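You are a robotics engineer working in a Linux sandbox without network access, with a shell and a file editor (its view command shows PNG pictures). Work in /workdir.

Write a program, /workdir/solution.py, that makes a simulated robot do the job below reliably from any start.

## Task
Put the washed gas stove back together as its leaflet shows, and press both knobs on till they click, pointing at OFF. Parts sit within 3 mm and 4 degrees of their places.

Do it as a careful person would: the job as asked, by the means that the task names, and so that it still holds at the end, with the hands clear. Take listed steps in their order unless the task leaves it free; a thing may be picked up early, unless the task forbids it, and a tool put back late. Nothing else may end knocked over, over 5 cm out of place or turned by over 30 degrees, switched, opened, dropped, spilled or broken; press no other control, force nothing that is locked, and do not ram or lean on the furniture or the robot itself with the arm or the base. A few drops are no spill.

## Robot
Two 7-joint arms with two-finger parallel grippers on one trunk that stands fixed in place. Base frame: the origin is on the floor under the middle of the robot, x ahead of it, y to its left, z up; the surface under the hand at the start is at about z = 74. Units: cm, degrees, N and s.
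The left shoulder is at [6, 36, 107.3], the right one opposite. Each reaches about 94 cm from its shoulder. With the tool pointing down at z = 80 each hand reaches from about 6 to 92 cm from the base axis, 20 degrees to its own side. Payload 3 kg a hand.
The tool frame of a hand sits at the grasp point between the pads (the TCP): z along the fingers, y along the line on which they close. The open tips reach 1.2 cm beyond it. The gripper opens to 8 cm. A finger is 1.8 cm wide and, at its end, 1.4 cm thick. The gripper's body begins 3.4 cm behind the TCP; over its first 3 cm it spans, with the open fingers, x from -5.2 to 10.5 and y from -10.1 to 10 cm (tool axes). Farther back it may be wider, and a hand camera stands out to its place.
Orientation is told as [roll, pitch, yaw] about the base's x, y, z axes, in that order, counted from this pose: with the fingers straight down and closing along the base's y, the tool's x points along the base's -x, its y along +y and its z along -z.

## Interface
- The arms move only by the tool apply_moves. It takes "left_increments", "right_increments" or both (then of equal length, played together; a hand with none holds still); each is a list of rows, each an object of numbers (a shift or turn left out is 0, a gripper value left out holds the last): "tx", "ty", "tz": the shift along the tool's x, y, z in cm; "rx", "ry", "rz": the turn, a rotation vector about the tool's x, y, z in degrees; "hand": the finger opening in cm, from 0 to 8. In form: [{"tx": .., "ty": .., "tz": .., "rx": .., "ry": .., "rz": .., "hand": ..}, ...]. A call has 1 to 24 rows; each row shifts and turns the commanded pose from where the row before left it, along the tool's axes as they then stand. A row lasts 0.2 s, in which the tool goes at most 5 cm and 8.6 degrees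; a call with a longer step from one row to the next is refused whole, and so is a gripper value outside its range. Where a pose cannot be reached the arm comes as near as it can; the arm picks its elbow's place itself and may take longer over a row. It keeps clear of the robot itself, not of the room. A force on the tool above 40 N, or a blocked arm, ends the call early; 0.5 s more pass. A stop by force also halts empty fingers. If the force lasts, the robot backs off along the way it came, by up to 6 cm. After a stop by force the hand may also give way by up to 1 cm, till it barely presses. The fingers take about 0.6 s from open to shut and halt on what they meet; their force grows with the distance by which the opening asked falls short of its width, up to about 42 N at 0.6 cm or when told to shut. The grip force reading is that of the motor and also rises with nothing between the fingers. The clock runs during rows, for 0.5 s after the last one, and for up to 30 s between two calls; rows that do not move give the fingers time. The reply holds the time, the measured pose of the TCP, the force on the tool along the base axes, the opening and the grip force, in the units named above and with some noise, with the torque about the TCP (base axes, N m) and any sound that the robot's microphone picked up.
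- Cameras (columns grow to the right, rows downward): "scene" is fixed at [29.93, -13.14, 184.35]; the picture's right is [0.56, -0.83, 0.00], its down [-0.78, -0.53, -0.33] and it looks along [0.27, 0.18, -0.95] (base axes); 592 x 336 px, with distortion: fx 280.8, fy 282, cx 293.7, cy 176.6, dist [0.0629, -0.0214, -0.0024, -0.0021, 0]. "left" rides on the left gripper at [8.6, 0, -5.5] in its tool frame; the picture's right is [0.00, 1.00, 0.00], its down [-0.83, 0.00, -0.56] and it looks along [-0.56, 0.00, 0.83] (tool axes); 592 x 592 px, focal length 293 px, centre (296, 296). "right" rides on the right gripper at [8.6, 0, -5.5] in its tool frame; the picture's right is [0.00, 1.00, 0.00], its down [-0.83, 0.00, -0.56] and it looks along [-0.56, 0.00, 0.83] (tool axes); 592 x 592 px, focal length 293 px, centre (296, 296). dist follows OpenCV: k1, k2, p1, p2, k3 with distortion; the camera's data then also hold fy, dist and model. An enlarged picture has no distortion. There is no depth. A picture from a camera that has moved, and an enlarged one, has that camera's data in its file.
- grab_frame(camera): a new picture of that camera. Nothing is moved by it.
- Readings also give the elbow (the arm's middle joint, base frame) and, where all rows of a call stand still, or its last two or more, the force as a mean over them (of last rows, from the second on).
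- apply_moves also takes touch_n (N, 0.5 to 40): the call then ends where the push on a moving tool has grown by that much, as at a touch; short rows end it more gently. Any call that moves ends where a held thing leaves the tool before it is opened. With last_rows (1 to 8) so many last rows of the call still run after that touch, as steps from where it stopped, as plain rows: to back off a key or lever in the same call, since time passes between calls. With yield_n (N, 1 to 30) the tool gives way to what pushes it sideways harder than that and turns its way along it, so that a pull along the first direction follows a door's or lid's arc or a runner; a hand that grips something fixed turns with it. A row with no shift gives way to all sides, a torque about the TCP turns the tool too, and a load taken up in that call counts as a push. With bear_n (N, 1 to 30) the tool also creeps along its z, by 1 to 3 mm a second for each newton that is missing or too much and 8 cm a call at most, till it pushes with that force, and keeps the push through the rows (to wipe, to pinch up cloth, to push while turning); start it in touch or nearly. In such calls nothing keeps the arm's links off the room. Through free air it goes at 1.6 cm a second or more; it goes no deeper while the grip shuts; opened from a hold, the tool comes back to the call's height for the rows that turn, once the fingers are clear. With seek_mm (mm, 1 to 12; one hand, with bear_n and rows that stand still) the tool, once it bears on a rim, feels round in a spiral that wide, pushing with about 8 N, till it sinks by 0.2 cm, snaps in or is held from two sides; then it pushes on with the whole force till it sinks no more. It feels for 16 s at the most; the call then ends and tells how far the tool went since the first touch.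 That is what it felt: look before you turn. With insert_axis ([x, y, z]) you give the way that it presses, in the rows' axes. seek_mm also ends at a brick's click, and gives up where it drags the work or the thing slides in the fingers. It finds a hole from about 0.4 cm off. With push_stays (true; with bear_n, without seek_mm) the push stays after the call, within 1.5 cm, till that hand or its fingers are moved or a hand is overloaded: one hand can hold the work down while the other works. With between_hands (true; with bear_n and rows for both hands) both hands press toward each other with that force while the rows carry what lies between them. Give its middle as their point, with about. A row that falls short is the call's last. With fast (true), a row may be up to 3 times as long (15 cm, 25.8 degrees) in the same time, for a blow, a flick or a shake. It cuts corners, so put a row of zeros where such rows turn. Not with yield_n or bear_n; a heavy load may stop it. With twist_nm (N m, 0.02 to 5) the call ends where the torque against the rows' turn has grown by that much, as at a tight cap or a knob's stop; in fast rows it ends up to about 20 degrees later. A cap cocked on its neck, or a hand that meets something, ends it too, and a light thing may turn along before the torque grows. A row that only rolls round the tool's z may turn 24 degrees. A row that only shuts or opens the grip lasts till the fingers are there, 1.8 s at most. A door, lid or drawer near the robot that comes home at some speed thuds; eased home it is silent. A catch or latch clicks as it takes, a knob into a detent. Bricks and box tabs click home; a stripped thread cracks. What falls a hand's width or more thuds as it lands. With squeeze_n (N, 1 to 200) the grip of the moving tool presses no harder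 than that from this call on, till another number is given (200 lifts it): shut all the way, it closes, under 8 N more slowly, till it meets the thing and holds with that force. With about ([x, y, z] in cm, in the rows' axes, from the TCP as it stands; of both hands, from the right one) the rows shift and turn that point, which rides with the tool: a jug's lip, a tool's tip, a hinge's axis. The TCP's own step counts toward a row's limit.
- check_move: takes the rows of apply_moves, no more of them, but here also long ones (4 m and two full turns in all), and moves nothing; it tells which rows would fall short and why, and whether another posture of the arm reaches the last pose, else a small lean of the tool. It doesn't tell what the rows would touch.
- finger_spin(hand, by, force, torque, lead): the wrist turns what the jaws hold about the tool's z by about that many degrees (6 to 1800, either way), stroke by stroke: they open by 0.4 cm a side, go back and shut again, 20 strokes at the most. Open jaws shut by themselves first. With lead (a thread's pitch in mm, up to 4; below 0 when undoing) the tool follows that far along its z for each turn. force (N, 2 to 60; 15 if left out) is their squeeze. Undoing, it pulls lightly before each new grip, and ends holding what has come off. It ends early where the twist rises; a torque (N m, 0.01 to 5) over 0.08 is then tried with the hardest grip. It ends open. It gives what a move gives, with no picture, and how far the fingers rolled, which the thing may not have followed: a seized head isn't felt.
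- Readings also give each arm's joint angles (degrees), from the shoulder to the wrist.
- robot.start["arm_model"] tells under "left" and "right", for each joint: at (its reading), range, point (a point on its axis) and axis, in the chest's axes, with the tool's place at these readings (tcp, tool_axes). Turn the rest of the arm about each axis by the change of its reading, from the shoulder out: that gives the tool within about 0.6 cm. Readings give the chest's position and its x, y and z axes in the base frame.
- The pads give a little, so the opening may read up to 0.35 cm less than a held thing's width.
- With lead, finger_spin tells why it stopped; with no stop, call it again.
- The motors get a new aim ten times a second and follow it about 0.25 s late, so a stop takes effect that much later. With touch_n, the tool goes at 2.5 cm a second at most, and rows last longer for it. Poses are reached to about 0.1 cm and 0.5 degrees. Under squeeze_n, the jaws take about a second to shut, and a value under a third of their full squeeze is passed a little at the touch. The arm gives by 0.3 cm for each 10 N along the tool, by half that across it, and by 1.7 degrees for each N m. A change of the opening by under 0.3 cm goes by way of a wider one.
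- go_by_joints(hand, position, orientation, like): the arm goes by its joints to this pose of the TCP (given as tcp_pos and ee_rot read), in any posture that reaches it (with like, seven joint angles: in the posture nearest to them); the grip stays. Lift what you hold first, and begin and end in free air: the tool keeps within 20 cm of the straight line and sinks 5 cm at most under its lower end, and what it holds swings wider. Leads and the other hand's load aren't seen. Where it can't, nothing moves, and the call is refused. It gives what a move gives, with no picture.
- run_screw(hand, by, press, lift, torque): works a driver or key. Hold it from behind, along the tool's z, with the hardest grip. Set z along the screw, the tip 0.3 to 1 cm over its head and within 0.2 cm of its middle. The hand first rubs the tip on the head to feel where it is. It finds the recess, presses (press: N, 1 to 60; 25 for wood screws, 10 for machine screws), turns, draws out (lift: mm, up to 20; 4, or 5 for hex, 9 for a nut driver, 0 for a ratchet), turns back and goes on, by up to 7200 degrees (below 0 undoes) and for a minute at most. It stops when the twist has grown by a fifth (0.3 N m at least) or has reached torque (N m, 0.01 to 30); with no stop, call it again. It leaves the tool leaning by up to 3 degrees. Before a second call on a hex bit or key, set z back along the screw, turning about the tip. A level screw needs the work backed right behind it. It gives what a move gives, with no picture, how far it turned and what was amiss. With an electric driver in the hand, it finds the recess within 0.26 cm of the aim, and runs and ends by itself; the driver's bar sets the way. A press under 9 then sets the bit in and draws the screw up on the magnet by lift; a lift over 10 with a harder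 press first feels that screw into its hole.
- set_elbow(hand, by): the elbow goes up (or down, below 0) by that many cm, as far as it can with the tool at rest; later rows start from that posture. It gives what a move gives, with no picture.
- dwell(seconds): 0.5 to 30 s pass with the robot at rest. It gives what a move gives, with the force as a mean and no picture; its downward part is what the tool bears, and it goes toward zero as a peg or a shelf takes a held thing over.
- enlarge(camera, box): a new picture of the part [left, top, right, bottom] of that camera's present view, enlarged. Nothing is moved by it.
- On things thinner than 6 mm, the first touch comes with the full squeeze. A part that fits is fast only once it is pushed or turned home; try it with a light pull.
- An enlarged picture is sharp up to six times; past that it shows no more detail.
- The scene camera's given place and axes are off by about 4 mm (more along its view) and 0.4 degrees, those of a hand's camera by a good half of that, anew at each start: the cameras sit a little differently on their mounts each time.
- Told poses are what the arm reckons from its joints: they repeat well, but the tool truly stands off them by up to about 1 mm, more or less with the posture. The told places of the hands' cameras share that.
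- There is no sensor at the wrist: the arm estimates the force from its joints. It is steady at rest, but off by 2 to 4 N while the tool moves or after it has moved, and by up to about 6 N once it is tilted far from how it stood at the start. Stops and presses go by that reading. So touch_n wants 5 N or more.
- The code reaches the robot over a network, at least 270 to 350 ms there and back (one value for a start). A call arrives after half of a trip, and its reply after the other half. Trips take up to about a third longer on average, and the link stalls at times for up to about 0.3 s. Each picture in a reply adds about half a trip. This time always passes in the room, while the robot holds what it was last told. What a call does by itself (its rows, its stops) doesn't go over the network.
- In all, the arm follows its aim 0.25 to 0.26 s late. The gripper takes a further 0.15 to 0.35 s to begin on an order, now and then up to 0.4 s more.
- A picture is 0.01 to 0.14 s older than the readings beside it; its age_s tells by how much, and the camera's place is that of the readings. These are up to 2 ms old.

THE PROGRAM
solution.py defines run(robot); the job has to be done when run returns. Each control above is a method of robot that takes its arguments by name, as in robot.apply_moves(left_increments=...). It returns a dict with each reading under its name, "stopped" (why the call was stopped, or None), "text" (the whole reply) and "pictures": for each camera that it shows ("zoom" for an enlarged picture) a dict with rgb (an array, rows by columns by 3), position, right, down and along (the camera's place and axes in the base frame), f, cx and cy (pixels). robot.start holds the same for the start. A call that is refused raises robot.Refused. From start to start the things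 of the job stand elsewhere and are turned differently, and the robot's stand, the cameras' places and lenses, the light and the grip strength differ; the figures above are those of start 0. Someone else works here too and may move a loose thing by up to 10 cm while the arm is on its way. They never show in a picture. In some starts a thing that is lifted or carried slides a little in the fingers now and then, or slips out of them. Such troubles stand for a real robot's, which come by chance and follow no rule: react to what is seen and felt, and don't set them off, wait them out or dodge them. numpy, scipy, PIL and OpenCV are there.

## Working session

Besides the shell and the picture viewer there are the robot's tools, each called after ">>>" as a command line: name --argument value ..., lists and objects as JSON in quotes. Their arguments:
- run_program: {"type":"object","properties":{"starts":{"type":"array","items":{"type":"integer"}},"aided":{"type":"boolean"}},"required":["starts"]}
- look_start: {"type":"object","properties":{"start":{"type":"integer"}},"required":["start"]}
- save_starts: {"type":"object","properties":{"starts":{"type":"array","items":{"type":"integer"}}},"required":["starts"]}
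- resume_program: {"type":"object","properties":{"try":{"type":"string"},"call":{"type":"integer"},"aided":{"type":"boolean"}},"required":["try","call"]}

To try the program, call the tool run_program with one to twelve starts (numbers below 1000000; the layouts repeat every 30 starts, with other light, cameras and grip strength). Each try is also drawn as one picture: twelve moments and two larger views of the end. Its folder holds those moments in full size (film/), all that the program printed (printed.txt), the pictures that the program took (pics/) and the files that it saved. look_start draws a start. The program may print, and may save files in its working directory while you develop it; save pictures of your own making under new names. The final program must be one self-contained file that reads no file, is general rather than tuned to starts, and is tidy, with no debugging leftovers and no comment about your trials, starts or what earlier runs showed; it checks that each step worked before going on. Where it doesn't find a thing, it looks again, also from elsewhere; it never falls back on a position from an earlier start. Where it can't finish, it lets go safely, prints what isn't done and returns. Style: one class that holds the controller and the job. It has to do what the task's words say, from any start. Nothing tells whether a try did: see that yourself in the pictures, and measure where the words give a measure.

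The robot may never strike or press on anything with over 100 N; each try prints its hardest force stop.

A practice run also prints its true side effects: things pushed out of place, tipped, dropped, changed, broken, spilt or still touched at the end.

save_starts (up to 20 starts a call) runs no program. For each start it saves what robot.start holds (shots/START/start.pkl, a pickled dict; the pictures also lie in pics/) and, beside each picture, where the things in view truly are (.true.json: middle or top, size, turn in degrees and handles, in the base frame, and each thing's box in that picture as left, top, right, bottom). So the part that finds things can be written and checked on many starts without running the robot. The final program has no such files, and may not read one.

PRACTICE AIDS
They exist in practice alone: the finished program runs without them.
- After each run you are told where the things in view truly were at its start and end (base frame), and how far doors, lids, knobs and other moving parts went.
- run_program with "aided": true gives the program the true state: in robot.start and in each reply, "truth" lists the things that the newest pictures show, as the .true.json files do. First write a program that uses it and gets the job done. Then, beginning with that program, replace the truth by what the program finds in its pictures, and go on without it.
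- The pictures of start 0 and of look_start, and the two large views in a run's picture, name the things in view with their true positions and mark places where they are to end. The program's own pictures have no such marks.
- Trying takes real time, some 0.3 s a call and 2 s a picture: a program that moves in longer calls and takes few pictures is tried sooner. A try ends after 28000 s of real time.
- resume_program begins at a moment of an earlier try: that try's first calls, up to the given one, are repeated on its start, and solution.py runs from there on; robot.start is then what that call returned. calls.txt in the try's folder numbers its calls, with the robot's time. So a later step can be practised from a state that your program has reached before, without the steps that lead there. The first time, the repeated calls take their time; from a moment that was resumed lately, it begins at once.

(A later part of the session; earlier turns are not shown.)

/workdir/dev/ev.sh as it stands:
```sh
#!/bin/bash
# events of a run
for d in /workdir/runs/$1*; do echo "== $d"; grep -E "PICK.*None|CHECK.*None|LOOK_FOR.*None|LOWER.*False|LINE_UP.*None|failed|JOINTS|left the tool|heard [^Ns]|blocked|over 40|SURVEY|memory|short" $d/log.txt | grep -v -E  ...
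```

>>> run_program --starts '[33,38,40,45,46,19]' --aided true

```text
start 33: the program ran to its end; ended at 670 s after 253 calls; force stops 0; side effects: none; picture: runs/013_start33/film.png
truly, at the start (base frame, cm): drip ring middle [55.7, 25.3, 75.0], turned -87.0 degrees; burner base middle [78.4, 17.9, 75.1], turned 2.0 degrees; brass flame ring middle [76.3, 30.6, 74.9], turned 175.0 degrees; burner ring cover middle [93.3, -27.8, 74.5], turned 112.0 degrees; brass crown middle [69.6, -26.8, 75.7], turned 19.0 degrees; crown cover middle [78.9, -36.6, 74.7], turned -102.0 degrees; pan support middle [47.7, -37.3, 76.6], turned 122.0 degrees; stove knob middle [44.7, 40.6, 75.1], turned -120.0 degrees; stove knob middle [60.9, 39.1, 75.1], turned -122.0 degrees; gas stove middle [64.6, -4.0, 78.6], turned -90.0 degrees; pink mould lid middle [61.0, -54.5, 74.7], turned -90.0 degrees; green mould lid middle [53.0, -54.5, 74.7], turned -90.0 degrees; yellow mould lid middle [69.0, -54.5, 74.7], turned -90.0 degrees
truly, at the end (base frame, cm): drip ring middle [65.4, -4.0, 81.2], turned -102.0 degrees; burner base middle [65.3, -4.0, 81.7], turned -12.0 degrees; brass flame ring middle [65.4, -4.0, 83.2], turned 146.0 degrees; burner ring cover middle [65.3, -4.0, 84.1], turned 34.0 degrees; brass crown middle [65.3, -4.0, 83.1], turned -10.0 degrees; crown cover middle [65.4, -3.9, 84.8], turned -72.0 degrees; pan support middle [65.4, -3.9, 84.1], turned 90.0 degrees; stove knob middle [54.1, 6.6, 82.8], turned -91.0 degrees; stove knob middle [54.1, -14.6, 82.8], turned -91.0 degrees; green mould lid middle [53.0, -54.5, 74.7], turned -90.0 degrees; kulfi mould middle [51.9, -65.8, 75.2], turned 164.0 degrees; pink mould lid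 middle [61.0, -54.5, 74.7], turned -90.0 degrees; kulfi mould middle [60.1, -65.7, 75.2], turned 161.0 degrees
The stove is together, and both knobs are on at OFF.

start 38: the program ran to its end; ended at 942 s after 332 calls; force stops 0; side effects: none; picture: runs/013_start38/film.png
truly, at the start (base frame, cm): drip ring middle [64.7, 28.4, 75.0], turned -20.0 degrees; burner base middle [84.4, 23.8, 75.1], turned 38.0 degrees; brass flame ring middle [87.5, 44.0, 74.9], turned -15.0 degrees; burner ring cover middle [79.4, -26.3, 74.5], turned -114.0 degrees; brass crown middle [80.7, -41.5, 75.7], turned 91.0 degrees; crown cover middle [88.2, -37.5, 74.7], turned -30.0 degrees; pan support middle [54.9, -28.6, 76.6], turned 163.0 degrees; stove knob middle [60.5, 44.7, 75.1], turned 172.0 degrees; stove knob middle [73.6, 44.2, 75.1], turned -152.0 degrees; green mould lid middle [63.0, -49.5, 74.7], turned -90.0 degrees; pink mould lid middle [71.0, -49.5, 74.7], turned -90.0 degrees; gas stove middle [74.6, 1.0, 78.6], turned -90.0 degrees; yellow mould lid middle [79.0, -49.5, 74.7], turned -90.0 degrees; kulfi mould middle [61.9, -60.8, 75.2], turned 164.0 degrees; kulfi mould middle [70.1, -60.7, 75.2], turned 161.0 degrees
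truly, at the end (base frame, cm): drip ring middle [75.2, 1.0, 81.2], turned -31.0 degrees; burner base middle [75.3, 0.9, 81.7], turned 84.0 degrees; brass flame ring middle [75.4, 1.0, 83.2], turned -134.0 degrees; burner ring cover middle [75.3, 1.1, 84.1], turned -132.0 degrees; crown cover middle [75.3, 1.0, 84.8], turned 30.0 degrees; pan support middle [75.3, 1.1, 84.1], turned -180.0 degrees; stove knob middle [64.1, 11.6, 82.8], turned -90.0 degrees; stove knob middle [64.1, -9.6, 82.8], turned -89.0 degrees; kulfi mould middle [61.9, -60.8, 75.2], turned 164.0 degrees; green mould lid middle [63.0, -49.5, 74.7], turned -90.0 degrees
The stove is together, and both knobs are on at OFF.

start 40: the program ran to its end; ended at 959 s after 332 calls; force stops 0; side effects: none; picture: runs/013_start40/film.png
truly, at the start (base frame, cm): drip ring middle [62.9, 25.7, 75.0], turned -90.0 degrees; burner base middle [82.0, 24.0, 75.1], turned -129.0 degrees; brass flame ring middle [88.7, 37.6, 74.9], turned -102.0 degrees; burner ring cover middle [77.9, -25.9, 74.5], turned -141.0 degrees; brass crown middle [71.0, -39.7, 75.7], turned 87.0 degrees; crown cover middle [81.7, -41.4, 74.7], turned -153.0 degrees; pan support middle [55.4, -27.6, 76.6], turned -81.0 degrees; stove knob middle [48.1, 21.1, 75.1], turned -141.0 degrees; stove knob middle [62.9, 45.3, 75.1], turned 142.0 degrees; gas stove middle [69.6, 1.0, 78.6], turned -90.0 degrees; green mould lid middle [58.0, -49.5, 74.7], turned -90.0 degrees; pink mould lid middle [66.0, -49.5, 74.7], turned -90.0 degrees
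truly, at the end (base frame, cm): drip ring middle [70.4, 1.0, 81.2], turned -105.0 degrees; burner base middle [70.3, 1.0, 81.7], turned -158.0 degrees; brass flame ring middle [70.3, 1.0, 83.2], turned -118.0 degrees; burner ring cover middle [70.3, 1.0, 84.1], turned -126.0 degrees; crown cover middle [70.3, 1.1, 84.8], turned -123.0 degrees; pan support middle [70.2, 1.0, 84.1], turned -90.0 degrees; stove knob middle [59.1, 11.6, 82.8], turned -89.0 degrees; stove knob middle [59.1, -9.6, 82.8], turned -90.0 degrees; kulfi mould middle [56.9, -60.8, 75.2], turned 164.0 degrees; green mould lid middle [58.0, -49.5, 74.7], turned -90.0 degrees; kulfi mould middle [65.1, -60.7, 75.2], turned 161.0 degrees
The stove is together, and both knobs are on at OFF.

start 45: the program ran to its end; ended at 761 s after 238 calls; force stops 0; side effects: none; picture: runs/013_start45/film.png
truly, at the start (base frame, cm): drip ring middle [52.0, 16.6, 75.0], turned -178.0 degrees; burner base middle [73.1, 20.2, 75.1], turned -175.0 degrees; brass flame ring middle [90.5, 25.5, 74.9], turned -110.0 degrees; burner ring cover middle [78.0, -34.4, 74.5], turned -86.0 degrees; brass crown middle [79.9, -51.7, 75.7], turned -165.0 degrees; crown cover middle [54.0, -52.5, 74.7], turned -119.0 degrees; pan support middle [57.7, -36.2, 76.6], turned -91.0 degrees; stove knob middle [63.8, 29.7, 75.1], turned 164.0 degrees; stove knob middle [73.3, 34.1, 75.1], turned -51.0 degrees; gas stove middle [69.6, -9.0, 78.6], turned -90.0 degrees; green mould lid middle [58.0, -59.5, 74.7], turned -90.0 degrees; pink mould lid middle [66.0, -59.5, 74.7], turned -90.0 degrees
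truly, at the end (base frame, cm): drip ring middle [70.2, -9.0, 81.2], turned 167.0 degrees; burner base middle [70.3, -9.0, 81.7], turned 154.0 degrees; brass flame ring middle [70.2, -8.9, 83.2], turned -157.0 degrees; burner ring cover middle [78.0, -34.4, 74.5], turned -86.0 degrees; brass crown middle [79.9, -51.7, 75.7], turned -165.0 degrees; crown cover middle [54.0, -52.5, 74.7], turned -119.0 degrees; pan support middle [57.7, -36.2, 76.6], turned -91.0 degrees; stove knob middle [63.8, 29.7, 75.1], turned 164.0 degrees; stove knob middle [73.3, 34.1, 75.1], turned -51.0 degrees; green mould lid middle [58.0, -59.5, 74.7], turned -90.0 degrees; kulfi mould middle [56.9, -70.8, 75.2], turned 164.0 degrees
Giving up: the ring cover is not found where a hand can take it
Not done: ring cover, crown, crown cover, pan support, knob, knob

start 46: the program ran to its end; ended at 781 s after 281 calls; force stops 0; side effects: none; picture: runs/013_start46/film.png
truly, at the start (base frame, cm): drip ring middle [50.2, 24.1, 75.0], turned -107.0 degrees; burner base middle [77.9, 18.8, 75.1], turned 36.0 degrees; brass flame ring middle [83.2, 33.8, 74.9], turned -126.0 degrees; burner ring cover middle [71.3, -29.2, 74.5], turned -176.0 degrees; brass crown middle [81.9, -34.3, 75.7], turned 179.0 degrees; crown cover middle [69.6, -43.5, 74.7], turned 99.0 degrees; pan support middle [47.9, -30.7, 76.6], turned 9.0 degrees; stove knob middle [44.3, 40.2, 75.1], turned 47.0 degrees; stove knob middle [66.9, 27.2, 75.1], turned 47.0 degrees; gas stove middle [64.6, -4.0, 78.6], turned -90.0 degrees; stove leaflet middle [96.5, -9.1, 87.3], turned -87.0 degrees
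truly, at the end (base frame, cm): drip ring middle [65.4, -4.0, 81.2], turned -77.0 degrees; burner base middle [65.3, -4.0, 81.7], turned -7.0 degrees; brass flame ring middle [65.2, -4.0, 83.2], turned -128.0 degrees; burner ring cover middle [65.3, -4.0, 84.1], turned -159.0 degrees; crown cover middle [65.3, -4.0, 84.8], turned 133.0 degrees; pan support middle [65.3, -4.0, 84.1], turned 0.0 degrees; stove knob middle [54.1, 6.6, 82.8], turned -87.0 degrees; stove knob middle [54.1, -14.6, 82.8], turned -90.0 degrees; green mould lid middle [53.0, -54.5, 74.7], turned -90.0 degrees; kulfi mould middle [51.9, -65.8, 75.2], turned 164.0 degrees; pink mould lid middle [61.0, -54.5, 74.7], turned -90.0 degrees; kulfi mould middle [60.1, -65.7, 75.2], turned 161.0 degrees
The stove is together, and both knobs are on at OFF.

start 19: the program ran to its end; ended at 902 s after 306 calls; force stops 0; side effects: none; picture: runs/013_start19/film.png
truly, at the start (base frame, cm): drip ring middle [62.7, 26.1, 75.0], turned -90.0 degrees; burner base middle [82.0, 25.9, 75.1], turned 102.0 degrees; brass flame ring middle [84.2, 39.1, 74.9], turned 55.0 degrees; burner ring cover middle [80.3, -21.2, 74.5], turned 87.0 degrees; brass crown middle [89.3, -37.9, 75.7], turned -37.0 degrees; crown cover middle [75.4, -31.0, 74.7], turned 21.0 degrees; pan support middle [56.7, -26.4, 76.6], turned -167.0 degrees; stove knob middle [42.3, 30.4, 75.1], turned 57.0 degrees; stove knob middle [72.8, 39.4, 75.1], turned -114.0 degrees; gas stove middle [69.6, 1.0, 78.6], turned -90.0 degrees; pink mould lid middle [66.0, -49.5, 74.7], turned -90.0 degrees; green mould lid middle [58.0, -49.5, 74.7], turned -90.0 degrees; yellow mould lid middle [74.0, -49.5,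 74.7], turned -90.0 degrees
truly, at the end (base frame, cm): drip ring middle [70.3, 0.9, 81.2], turned -105.0 degrees; burner base middle [70.3, 1.0, 81.7], turned 132.0 degrees; brass flame ring middle [70.3, 1.0, 83.2], turned 42.0 degrees; burner ring cover middle [70.3, 1.1, 84.1], turned 71.0 degrees; crown cover middle [70.3, 1.1, 84.8], turned 51.0 degrees; pan support middle [70.2, 0.9, 84.1], turned -180.0 degrees; stove knob middle [59.1, -9.6, 82.8], turned -90.0 degrees; stove knob middle [59.1, 11.6, 82.8], turned -90.0 degrees; kulfi mould middle [56.9, -60.8, 75.2], turned 164.0 degrees; green mould lid middle [58.0, -49.5, 74.7], turned -90.0 degrees; kulfi mould middle [65.1, -60.7, 75.2], turned 161.0 degrees
The stove is together, and both knobs are on at OFF.
```

```bash
cd /workdir && dev/ev.sh 013 210; grep -h TABLE_ENDS runs/013_*/log.txt
```

```text
== /workdir/runs/013_start19
[14 30s] SURVEY right 58 => None  cpu 0
[153 418s]   JOINTS right [-44.7, -34.3, 13.5, 146.7, 8.3, 67.3, -36.9] -> [-30.4, -33.6, 0.9, 146.7, 0.6, 67.0, -30.0] [38.0, -54.01, 109.99]
[162 445s] LOOK_FOR crown cover [83.56 10.78 73.87] => None  cpu 2
[205 571s]   JOINTS right [-11.6, -35.3, -15.6, 146.7, -9.8, 67.6, -20.7] -> [-30.0, -33.8, 0.6, 147.0, 0.3, 66.7, -29.6] [37.96, -53.99, 109.94]
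[232 642s] LOOK_FOR knob [72.91 39.42 73.87] => None  cpu 2
[242 682s] LOOK_FOR knob [59.12 11.6  81.63] => None  cpu 18
[250 705s] LOOK_FOR knob [79.36  6.49 76.  ] => None  cpu 16
[252 727s]   JOINTS left [-55.3, -36.4, 22.6, 146.6, 14.5, 68.6, -42.4] -> [-30.2, -33.7, 0.7, 146.9, 0.4, 66.7, -29.9] [38.01, 54.04, 109.97]
[262 767s] LOOK_FOR knob [65.35  6.42 76.  ] => None  cpu 19
[273 812s] LOOK_FOR knob [64.81 -7.16 76.  ] => None  cpu 18
[278 826s] SURVEY left 36 => None  cpu 0
[300 885s]   JOINTS left [-59.9, -38.2, 26.6, 146.3, 17.0, 69.5, -44.6] -> [-29.8, -33.7, 0.6, 146.8, 0.1, 66.8, -29.4] [38.02, 53.98, 110.02]
[306 902s] memory 369 cpu 163.742239397
== /workdir/runs/013_start33
[14 31s] SURVEY right 58 => None  cpu 0
[90 247s]   JOINTS left [-42.2, -34.4, 11.2, 146.6, 7.0, 67.5, -35.5] -> [-30.0, -33.6, 0.5, 146.7, 0.4, 67.0, -29.8] [37.96, 54.04, 109.96]
[202 546s]   JOINTS right [-3.1, -37.1, -22.9, 146.4, -14.8, 69.1, -16.4] -> [-29.9, -33.6, 0.6, 146.8, 0.1, 66.9, -29.6] [38.02, -53.99, 109.93]
[208 560s]   JOINTS left [-40.9, -33.8, 10.2, 146.3, 6.1, 67.4, -34.8] -> [-29.9, -33.6, 0.4, 146.6, 0.2, 67.2, -29.7] [37.94, 54.07, 110.01]
[253 670s]   JOINTS left [-12.0, -34.9, -15.2, 146.4, -9.4, 68.2, -20.8] -> [-29.9, -33.7, 0.5, 146.8, 0.1, 66.9, -29.4] [37.96, 54.02, 109.98]
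[253 670s] memory 345 cpu 91.353186797
== /workdir/runs/013_start38
[14 32s] SURVEY right 58 => None  cpu 0
[53 150s]   ! apply_moves stopped in row 8 (left hand): the held thing left the tool; the commanded pose is now the measured one heard None [] [61.02, 24.81, 87.58] [0.6, -0.1, -0.8] w 0.0
[53 150s]   travel failed left (70.65 -0.19 85.57 h-75.1 l0.2) (61.02 24.81 87.58 h-60.7 l0.3) [-22.2, 22.6, 33.3, 124.8, -20.1, 37.5, -35.4] 1.790972281146329e-10
[53 150s] LINE_UP left drip ring => [(0.00 4.79 2.14 h-60.1 l0.2) None] tool (61.02 24.81 87.58 h-60.7 l0.3) w 0.00 J [-22, 23, 33, 125, -20, 38, -35] cpu 0
[57 160s]   JOINTS left [-47.0, -35.4, 15.7, 146.6, 9.5, 68.0, -37.4] -> [-30.3, -33.6, 0.9, 146.7, 0.3, 67.0, -29.4] [38.0, 54.01, 110.0]
[74 218s]   ! apply_moves stopped in row 9 (left hand): the held thing left the tool; the commanded pose is now the measured one heard None [] [59.34, 22.79, 87.49] [1.7, 1.4, 1.2] w 0.0
[74 218s]   travel failed left (70.68 -0.21 85.54 h-74.8 l0.2) (59.34 22.79 87.49 h-62.7 l0.5) [-13.4, 19.7, 26.9, 127.1, -14.7, 36.5, -38.6] 5.4634508016179796e-11
[74 218s] LINE_UP left drip ring => [(0.01 4.78 2.11 h-59.9 l0.2) None] tool (59.34 22.79 87.49 h-62.7 l0.5) w 0.00 J [-13, 20, 27, 127, -15, 36, -39] cpu 0
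[89 272s]   JOINTS left [-41.3, -34.3, 10.5, 146.8, 6.6, 67.1, -35.0] -> [-30.2, -33.8, 0.7, 146.8, 0.5, 66.8, -29.7] [37.99, 54.01, 110.03]
[115 339s]   ! apply_moves stopped in row 6 (left hand): the held thing left the tool; the commanded pose is now the measured one heard None [] [80.29, 23.93, 79.57] [0.6, 1.8, -0.7] w 0.0
[115 339s] PICK left burner base => None tool (80.29 23.93 79.57 h-90.4 l0.1) w 0.00 J [-2, 59, 17, 70, -18, 54, -73] cpu 0
[165 479s]   JOINTS left [-14.6, -34.7, -12.8, 146.4, -8.3, 67.9, -22.2] -> [-30.1, -33.7, 0.6, 146.8, 0.5, 66.7, -30.0] [38.04, 54.04, 110.0]
[291 830s]   JOINTS left [-79.0, -46.5, 41.6, 145.4, 29.9, 74.9, -55.9] -> [-30.1, -33.7, 0.6, 146.8, 0.5, 66.8, -29.6] [38.02, 53.99, 110.01]
[325 923s]   JOINTS left [-72.3, -42.2, 36.5, 145.3, 24.8, 72.6, -51.6] -> [-30.1, -33.8, 0.7, 147.0, 0.3, 66.6, -29.6] [38.02, 54.01, 109.97]
[332 942s] memory 345 cpu 140.542857626
== /workdir/runs/013_start40
[14 31s] SURVEY right 58 => None  cpu 0
[82 225s]   JOINTS left [-47.5, -34.8, 16.1, 146.2, 9.6, 67.8, -38.2] -> [-30.0, -33.8, 0.5, 146.8, 0.5, 66.8, -30.1] [37.97, 54.0, 110.02]
[106 291s]   JOINTS left [-45.4, -34.3, 14.2, 146.1, 8.5, 67.5, -36.9] -> [-30.2, -33.7, 0.8, 146.8, 0.4, 66.8, -29.8] [38.0, 54.01, 110.03]
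[145 404s]   ! apply_moves stopped in row 17 (right hand): the held thing left the tool; the commanded pose is now the measured one heard None [] [70.5, -8.5, 90.44] [-1.6, 0.0, 1.3] w 0.0
[145 404s]   travel failed right (70.52 0.96 88.43 h74.8 l0.4) (70.50 -8.50 90.44 h64.5 l0.6) [-1.6, 41.7, 30.8, 88.6, -23.8, 56.9, -28.3] 1.7933800396070352e-14
[145 404s] LINE_UP right crown => [(-0.06 0.05 3.57 h29.9 l0.4) None] tool (70.50 -8.50 90.44 h64.5 l0.6) w 0.00 J [-2, 42, 31, 89, -24, 57, -28] cpu 0
[245 700s] CHECK left knob => None  cpu 1
[263 766s]   ! apply_moves  heard pop [] [59.06, 11.58, 87.27] [0.4, 0.8, 0.7] w 3.11
[280 812s] LOOK_FOR knob [48.1  21.02 73.87] => None  cpu 2
[293 847s]   ! apply_moves stopped in row 10 (left hand): the held thing left the tool; the commanded pose is now the measured one heard thud [] [61.2, 32.81, 89.38] [0.8, -0.7, 0.5] w 0.0
[293 847s]   travel failed left (59.13 -9.66 87.38 h-164.6 l15.9) (61.20 32.81 89.38 h12.6 l15.9) [-17.6, 14.0, 18.8, 135.8, -28.5, 17.4, 39.1] 0.04860147470297893
[293 847s] LINE_UP left knob => [(0.60 0.01 2.24 h-164.7 l15.9) None] tool (61.20 32.81 89.38 h12.6 l15.9) w 0.00 J [-18, 14, 19, 136, -28, 17, 39] cpu 0
[326 941s]   JOINTS left [-62.6, -38.8, 28.8, 146.1, 18.8, 70.0, -46.3] -> [-30.0, -33.6, 0.7, 146.7, 0.2, 67.0, -29.5] [38.01, 53.96, 109.99]
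[332 958s] memory 370 cpu 142.338475098
== /workdir/runs/013_start45
[14 31s] SURVEY right 58 => None  cpu 0
[105 280s]   JOINTS left [-43.0, -34.5, 11.9, 146.8, 7.4, 67.4, -35.7] -> [-30.0, -33.5, 0.6, 146.6, 0.4, 67.1, -29.5] [38.02, 53.97, 109.98]
[117 314s] LOOK_FOR ring cover [66.85 -8.38 76.  ] => None  cpu 13
[119 335s]   JOINTS right [-54.2, -35.9, 21.8, 146.2, 13.8, 68.2, -41.8] -> [-30.0, -33.8, 0.5, 146.9, 0.5, 66.7, -30.0] [38.02, -54.01, 110.01]
[125 349s] LOOK_FOR ring cover [75.17 -5.65 76.  ] => None  cpu 14
[128 372s]   JOINTS right [-50.1, -35.5, 18.2, 146.8, 11.5, 67.7, -39.4] -> [-29.9, -33.7, 0.4, 146.8, 0.4, 66.9, -29.7] [37.99, -54.0, 109.99]
[129 377s]   ! apply_moves  heard None ['right hand out of reach, approached as far as the arm can: row 19 (row 19: joint 2, 4 at its end (1 is at the shoulder); short by 3.3 cm and 0.0 degrees)'] [22.17, -23.0
[130 379s]   travel failed right (22.16 -23.09 92.77 h46.9 l0.0) (22.17 -23.07 106.98 h47.0 l0.4) [-12.6, -88.3, 36.2, 166.1, 36.4, 99.8, -51.4] inf
[135 392s]   ! apply_moves  heard None ['right hand out of reach, approached as far as the arm can: row 6 (row 6: joint 2, 4 at its end (1 is at the shoulder); short by 2.0 cm and 0.0 degrees)'] [23.94, -20.82,
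[136 395s]   travel failed right (23.84 -20.92 92.77 h136.9 l0.0) (23.96 -20.82 106.98 h136.9 l0.4) [-15.7, -84.6, 40.6, 163.0, 40.7, 97.9, -141.6] inf
[142 418s] LOOK_FOR ring cover [ 21.84 -19.04  76.  ] => None  cpu 16
[144 427s]   JOINTS right [-64.6, -39.1, 30.5, 146.1, 19.7, 70.1, -47.1] -> [-29.8, -33.7, 0.3, 146.8, 0.5, 66.8, -29.8] [38.01, -54.0, 110.02]
[150 442s] LOOK_FOR ring cover [62.66 38.3  76.  ] => None  cpu 14
[152 461s]   JOINTS left [-57.2, -37.3, 24.5, 146.2, 15.4, 69.3, -42.8] -> [-30.0, -33.7, 0.6, 146.9, 0.4, 66.8, -29.6] [37.99, 53.96, 109.99]
[156 468s] SURVEY left 36 => None  cpu 0
[161 481s] SURVEY right 36 => None  cpu 0
[166 496s] SURVEY left 52 => None  cpu 0
[171 511s] SURVEY left 62 => None  cpu 0
[176 525s] SURVEY right 60 => None  cpu 0
[180 535s] SURVEY right 36 => None  cpu 0
[182 545s]   JOINTS right [-17.3, -34.1, -10.7, 146.7, -6.3, 67.5, -23.8] -> [-28.8, -33.7, -0.5, 146.9, -0.2, 66.7, -29.3] [38.02, -53.99, 109.98]
[186 552s] SURVEY left 58 => None  cpu 0
[191 566s] SURVEY right 58 => None  cpu 0
[197 584s] LOOK_FOR ring cover [100.14 -18.22  73.79] => None  cpu 14
[200 605s]   JOINTS right [-42.0, -34.4, 11.0, 147.2, 7.0, 66.6, -35.9] -> [-30.7, -33.8, 1.1, 146.9, 0.9, 66.7, -30.4] [38.01, -54.0, 110.0]
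[206 620s] LOOK_FOR ring cover [51.99 16.5  73.87] => None  cpu 14
[209 642s]   JOINTS left [-63.6, -38.8, 29.7, 145.7, 19.0, 70.5, -46.4] -> [-30.0, -33.7, 0.6, 146.9, 0.1, 66.8, -29.6] [37.97, 54.02, 109.94]
[215 657s] LOOK_FOR ring cover [72.54 19.76 73.98] => None  cpu 14
[217 677s]   JOINTS left [-53.2, -35.9, 20.8, 146.1, 12.8, 68.7, -40.8] -> [-29.9, -33.8, 0.5, 146.9, 0.3, 66.6, -29.6] [38.01, 54.01, 110.03]
[228 715s] LOOK_FOR ring cover [92.92  4.49 73.98] => None  cpu 16
[236 740s] LOOK_FOR ring cover [ 98.14 -13.69  73.81] => None  cpu 16
[238 760s]   JOINTS right [-42.6, -34.3, 11.7, 146.6, 6.9, 67.0, -35.7] -> [-30.5, -33.8, 1.1, 146.9, 0.4, 66.6, -29.9] [38.0, -54.0, 109.99]
[238 760s] memory 623 cpu 190.912484764
== /workdir/runs/013_start46
[14 32s] SURVEY right 58 => None  cpu 0
[111 295s]   JOINTS left [-10.3, -34.8, -16.7, 146.2, -10.2, 68.1, -20.4] -> [-29.8, -33.8, 0.3, 146.9, 0.3, 66.7, -29.8] [38.0, 54.03, 110.04]
[139 372s] PICK right crown => None tool (81.99 -34.07 81.04 h45.2 l0.2) w 5.59 J [-16, 61, 26, 67, -27, 58, -32] cpu 0
[163 448s]   JOINTS right [-49.7, -35.1, 18.0, 146.0, 10.9, 68.4, -38.9] -> [-30.2, -33.9, 0.8, 147.0, 0.3, 66.6, -29.6] [37.98, -53.98, 109.95]
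[215 604s]   JOINTS right [-16.9, -34.2, -10.9, 146.5, -6.9, 67.4, -23.3] -> [-29.4, -33.7, 0.2, 146.8, -0.2, 66.9, -29.2] [38.01, -53.99, 110.01]
[242 675s]   JOINTS left [15.1, -42.7, -37.7, 145.0, -25.6, 73.0, -6.8] -> [-29.9, -33.6, 0.4, 146.7, 0.3, 66.9, -29.7] [38.02, 54.03, 110.04]
[251 701s] LOOK_FOR knob [44.45 40.22 73.95] => None  cpu 3
[276 765s]   JOINTS left [-71.9, -42.8, 36.2, 145.8, 25.1, 72.5, -51.6] -> [-30.0, -33.7, 0.6, 146.8, 0.1, 66.9, -29.4] [37.96, 54.03, 109.99]
[281 780s] memory 345 cpu 107.780011024
[41 109s] FIND_TABLE_ENDS => None {'left': np.float64(48.9999999999999)} cpu 0
[41 108s] FIND_TABLE_ENDS => None {'left': np.float64(43.999999999999915)} cpu 0
[41 110s] FIND_TABLE_ENDS => None {'left': np.float64(48.9999999999999)} cpu 0
[41 109s] FIND_TABLE_ENDS => None {'left': np.float64(48.9999999999999)} cpu 0
[41 109s] FIND_TABLE_ENDS => None {'left': np.float64(38.99999999999993), 'right': np.float64(-23.19999999999999)} cpu 0
[41 110s] FIND_TABLE_ENDS => None {'left': np.float64(43.999999999999915)} cpu 0
```

```bash
cd /workdir && grep -E "ring cover" runs/013_start45/log.txt | cut -c1-200 | head -70
```

```text
[109 289s]    fit 34 spot ring cover [2, 3] (77.87 -34.52 73.98 h0.0 l0.0) -> (77.89 -34.51 74.02 h0.0 l0.0) q0.76 TRUE [78.0, -34.4, 74.5] h4 l0 foot 74.0
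[117 314s] LOOK_FOR ring cover [66.85 -8.38 76.  ] => None  cpu 13
[125 349s] LOOK_FOR ring cover [75.17 -5.65 76.  ] => None  cpu 14
[142 418s]    fit 35 inspect ring cover [44, 45] (23.69 -17.07 78.89 h-0.2 l76.5) -> (23.34 -17.06 79.01 h-0.3 l71.2) q0.30 TRUE [78.0, -34.4, 74.5] h4 l0 foot 74.0
[142 418s]    fit 36 inspect ring cover [44, 45] (24.63 -16.87 79.28 h179.7 l104.3) -> (24.42 -16.93 79.23 h179.5 l109.2) q0.14 TRUE [78.0, -34.4, 74.5] h4 l0 foot 74.0
[142 418s]    fit 37 inspect ring cover [44, 45] (24.14 -19.01 78.66 h3.5 l70.7) -> (24.09 -18.88 78.70 h3.1 l69.6) q0.23 TRUE [78.0, -34.4, 74.5] h4 l0 foot 74.0
[142 418s]    fit 38 inspect ring cover [44, 45] (24.43 -17.92 79.08 h172.5 l106.9) -> (24.50 -17.91 78.98 h-176.9 l109.0) q0.27 TRUE [78.0, -34.4, 74.5] h4 l0 foot 74.0
[142 418s]    fit 39 inspect ring cover [44, 45] (24.63 -18.85 79.20 h-176.5 l107.3) -> (24.51 -18.99 78.92 h175.7 l109.0) q0.29 TRUE [78.0, -34.4, 74.5] h4 l0 foot 74.0
[142 418s]    fit 40 inspect ring cover [44, 45] (23.22 -17.69 78.31 h-0.3 l69.4) -> (23.12 -17.81 78.20 h-0.3 l69.6) q0.16 TRUE [78.0, -34.4, 74.5] h4 l0 foot 74.0
[142 418s]    fit 41 inspect ring cover [44, 45] (23.29 -16.37 78.02 h0.2 l70.0) -> (23.32 -16.27 77.70 h-0.3 l69.6) q0.18 TRUE [78.0, -34.4, 74.5] h4 l0 foot 74.0
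[142 418s]    fit 42 inspect ring cover [44, 45] (23.56 -16.86 79.01 h-0.2 l75.7) -> (23.33 -16.92 79.02 h-0.3 l71.2) q0.30 TRUE [78.0, -34.4, 74.5] h4 l0 foot 74.0
[142 418s] LOOK_FOR ring cover [ 21.84 -19.04  76.  ] => None  cpu 16
[150 442s] LOOK_FOR ring cover [62.66 38.3  76.  ] => None  cpu 14
[156 468s]    fit 43 spot ring cover [49, 50] (100.06 -18.32 73.79 h0.0 l0.0) -> (100.14 -18.22 73.79 h0.0 l0.0) q0.40 TRUE [78.0, -34.4, 74.5] h4 l0 foot 74.0
[161 481s]    fit 44 spot ring cover [51, 52] (77.96 -34.54 73.98 h0.0 l0.0) -> (77.85 -34.60 74.00 h0.0 l0.0) q0.78 TRUE [78.0, -34.4, 74.5] h4 l0 foot 74.0
[161 481s]    fit 45 spot ring cover [51, 52] (96.70 2.80 73.98 h0.0 l0.0) -> (96.67 2.87 73.98 h0.0 l0.0) q0.55 TRUE [78.0, -34.4, 74.5] h4 l0 foot 74.0
[166 496s]    fit 46 spot ring cover [53, 54] (78.37 -34.61 73.79 h0.0 l0.0) -> (78.17 -34.61 73.80 h0.0 l0.0) q0.72 TRUE [78.0, -34.4, 74.5] h4 l0 foot 74.0
[176 525s]    fit 47 spot ring cover [57, 58] (77.90 -34.52 73.98 h0.0 l0.0) -> (77.98 -34.36 74.02 h0.0 l0.0) q0.81 TRUE [78.0, -34.4, 74.5] h4 l0 foot 74.0
[180 535s]    fit 48 spot ring cover [59, 60] (77.64 -34.92 73.98 h0.0 l0.0) -> (77.90 -34.88 74.00 h0.0 l0.0) q0.70 TRUE [78.0, -34.4, 74.5] h4 l0 foot 74.0
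[191 566s]    fit 49 spot ring cover [63, 64] (77.87 -34.53 73.98 h0.0 l0.0) -> (77.90 -34.52 74.01 h0.0 l0.0) q0.75 TRUE [78.0, -34.4, 74.5] h4 l0 foot 74.0
[197 584s] LOOK_FOR ring cover [100.14 -18.22  73.79] => None  cpu 14
[206 620s] LOOK_FOR ring cover [51.99 16.5  73.87] => None  cpu 14
[215 657s] LOOK_FOR ring cover [72.54 19.76 73.98] => None  cpu 14
[228 715s]    fit 50 inspect ring cover [77, 78] (87.69 -0.88 76.93 h-0.6 l50.4) -> (87.83 -0.94 76.95 h-0.6 l53.6) q0.43 TRUE [78.0, -34.4, 74.5] h4 l0 foot 74.0
[228 715s]    fit 51 inspect ring cover [77, 78] (87.76 0.27 76.90 h-0.6 l50.3) -> (87.64 0.26 77.20 h-0.7 l53.0) q0.44 TRUE [78.0, -34.4, 74.5] h4 l0 foot 74.0
[228 715s]    fit 52 inspect ring cover [77, 78] (88.57 -0.68 77.76 h-178.4 l127.2) -> (88.50 -0.76 77.73 h-178.2 l125.5) q0.39 TRUE [78.0, -34.4, 74.5] h4 l0 foot 74.0
[228 715s]    fit 53 inspect ring cover [77, 78] (88.51 1.05 77.90 h-178.5 l127.3) -> (88.38 1.04 77.96 h-178.2 l125.1) q0.42 TRUE [78.0, -34.4, 74.5] h4 l0 foot 74.0
[228 715s]    fit 54 inspect ring cover [77, 78] (87.69 -0.64 77.09 h-5.5 l52.8) -> (87.61 -0.74 77.19 h-5.5 l52.9) q0.44 TRUE [78.0, -34.4, 74.5] h4 l0 foot 74.0
[228 715s] LOOK_FOR ring cover [92.92  4.49 73.98] => None  cpu 16
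[236 740s] LOOK_FOR ring cover [ 98.14 -13.69  73.81] => None  cpu 16
```

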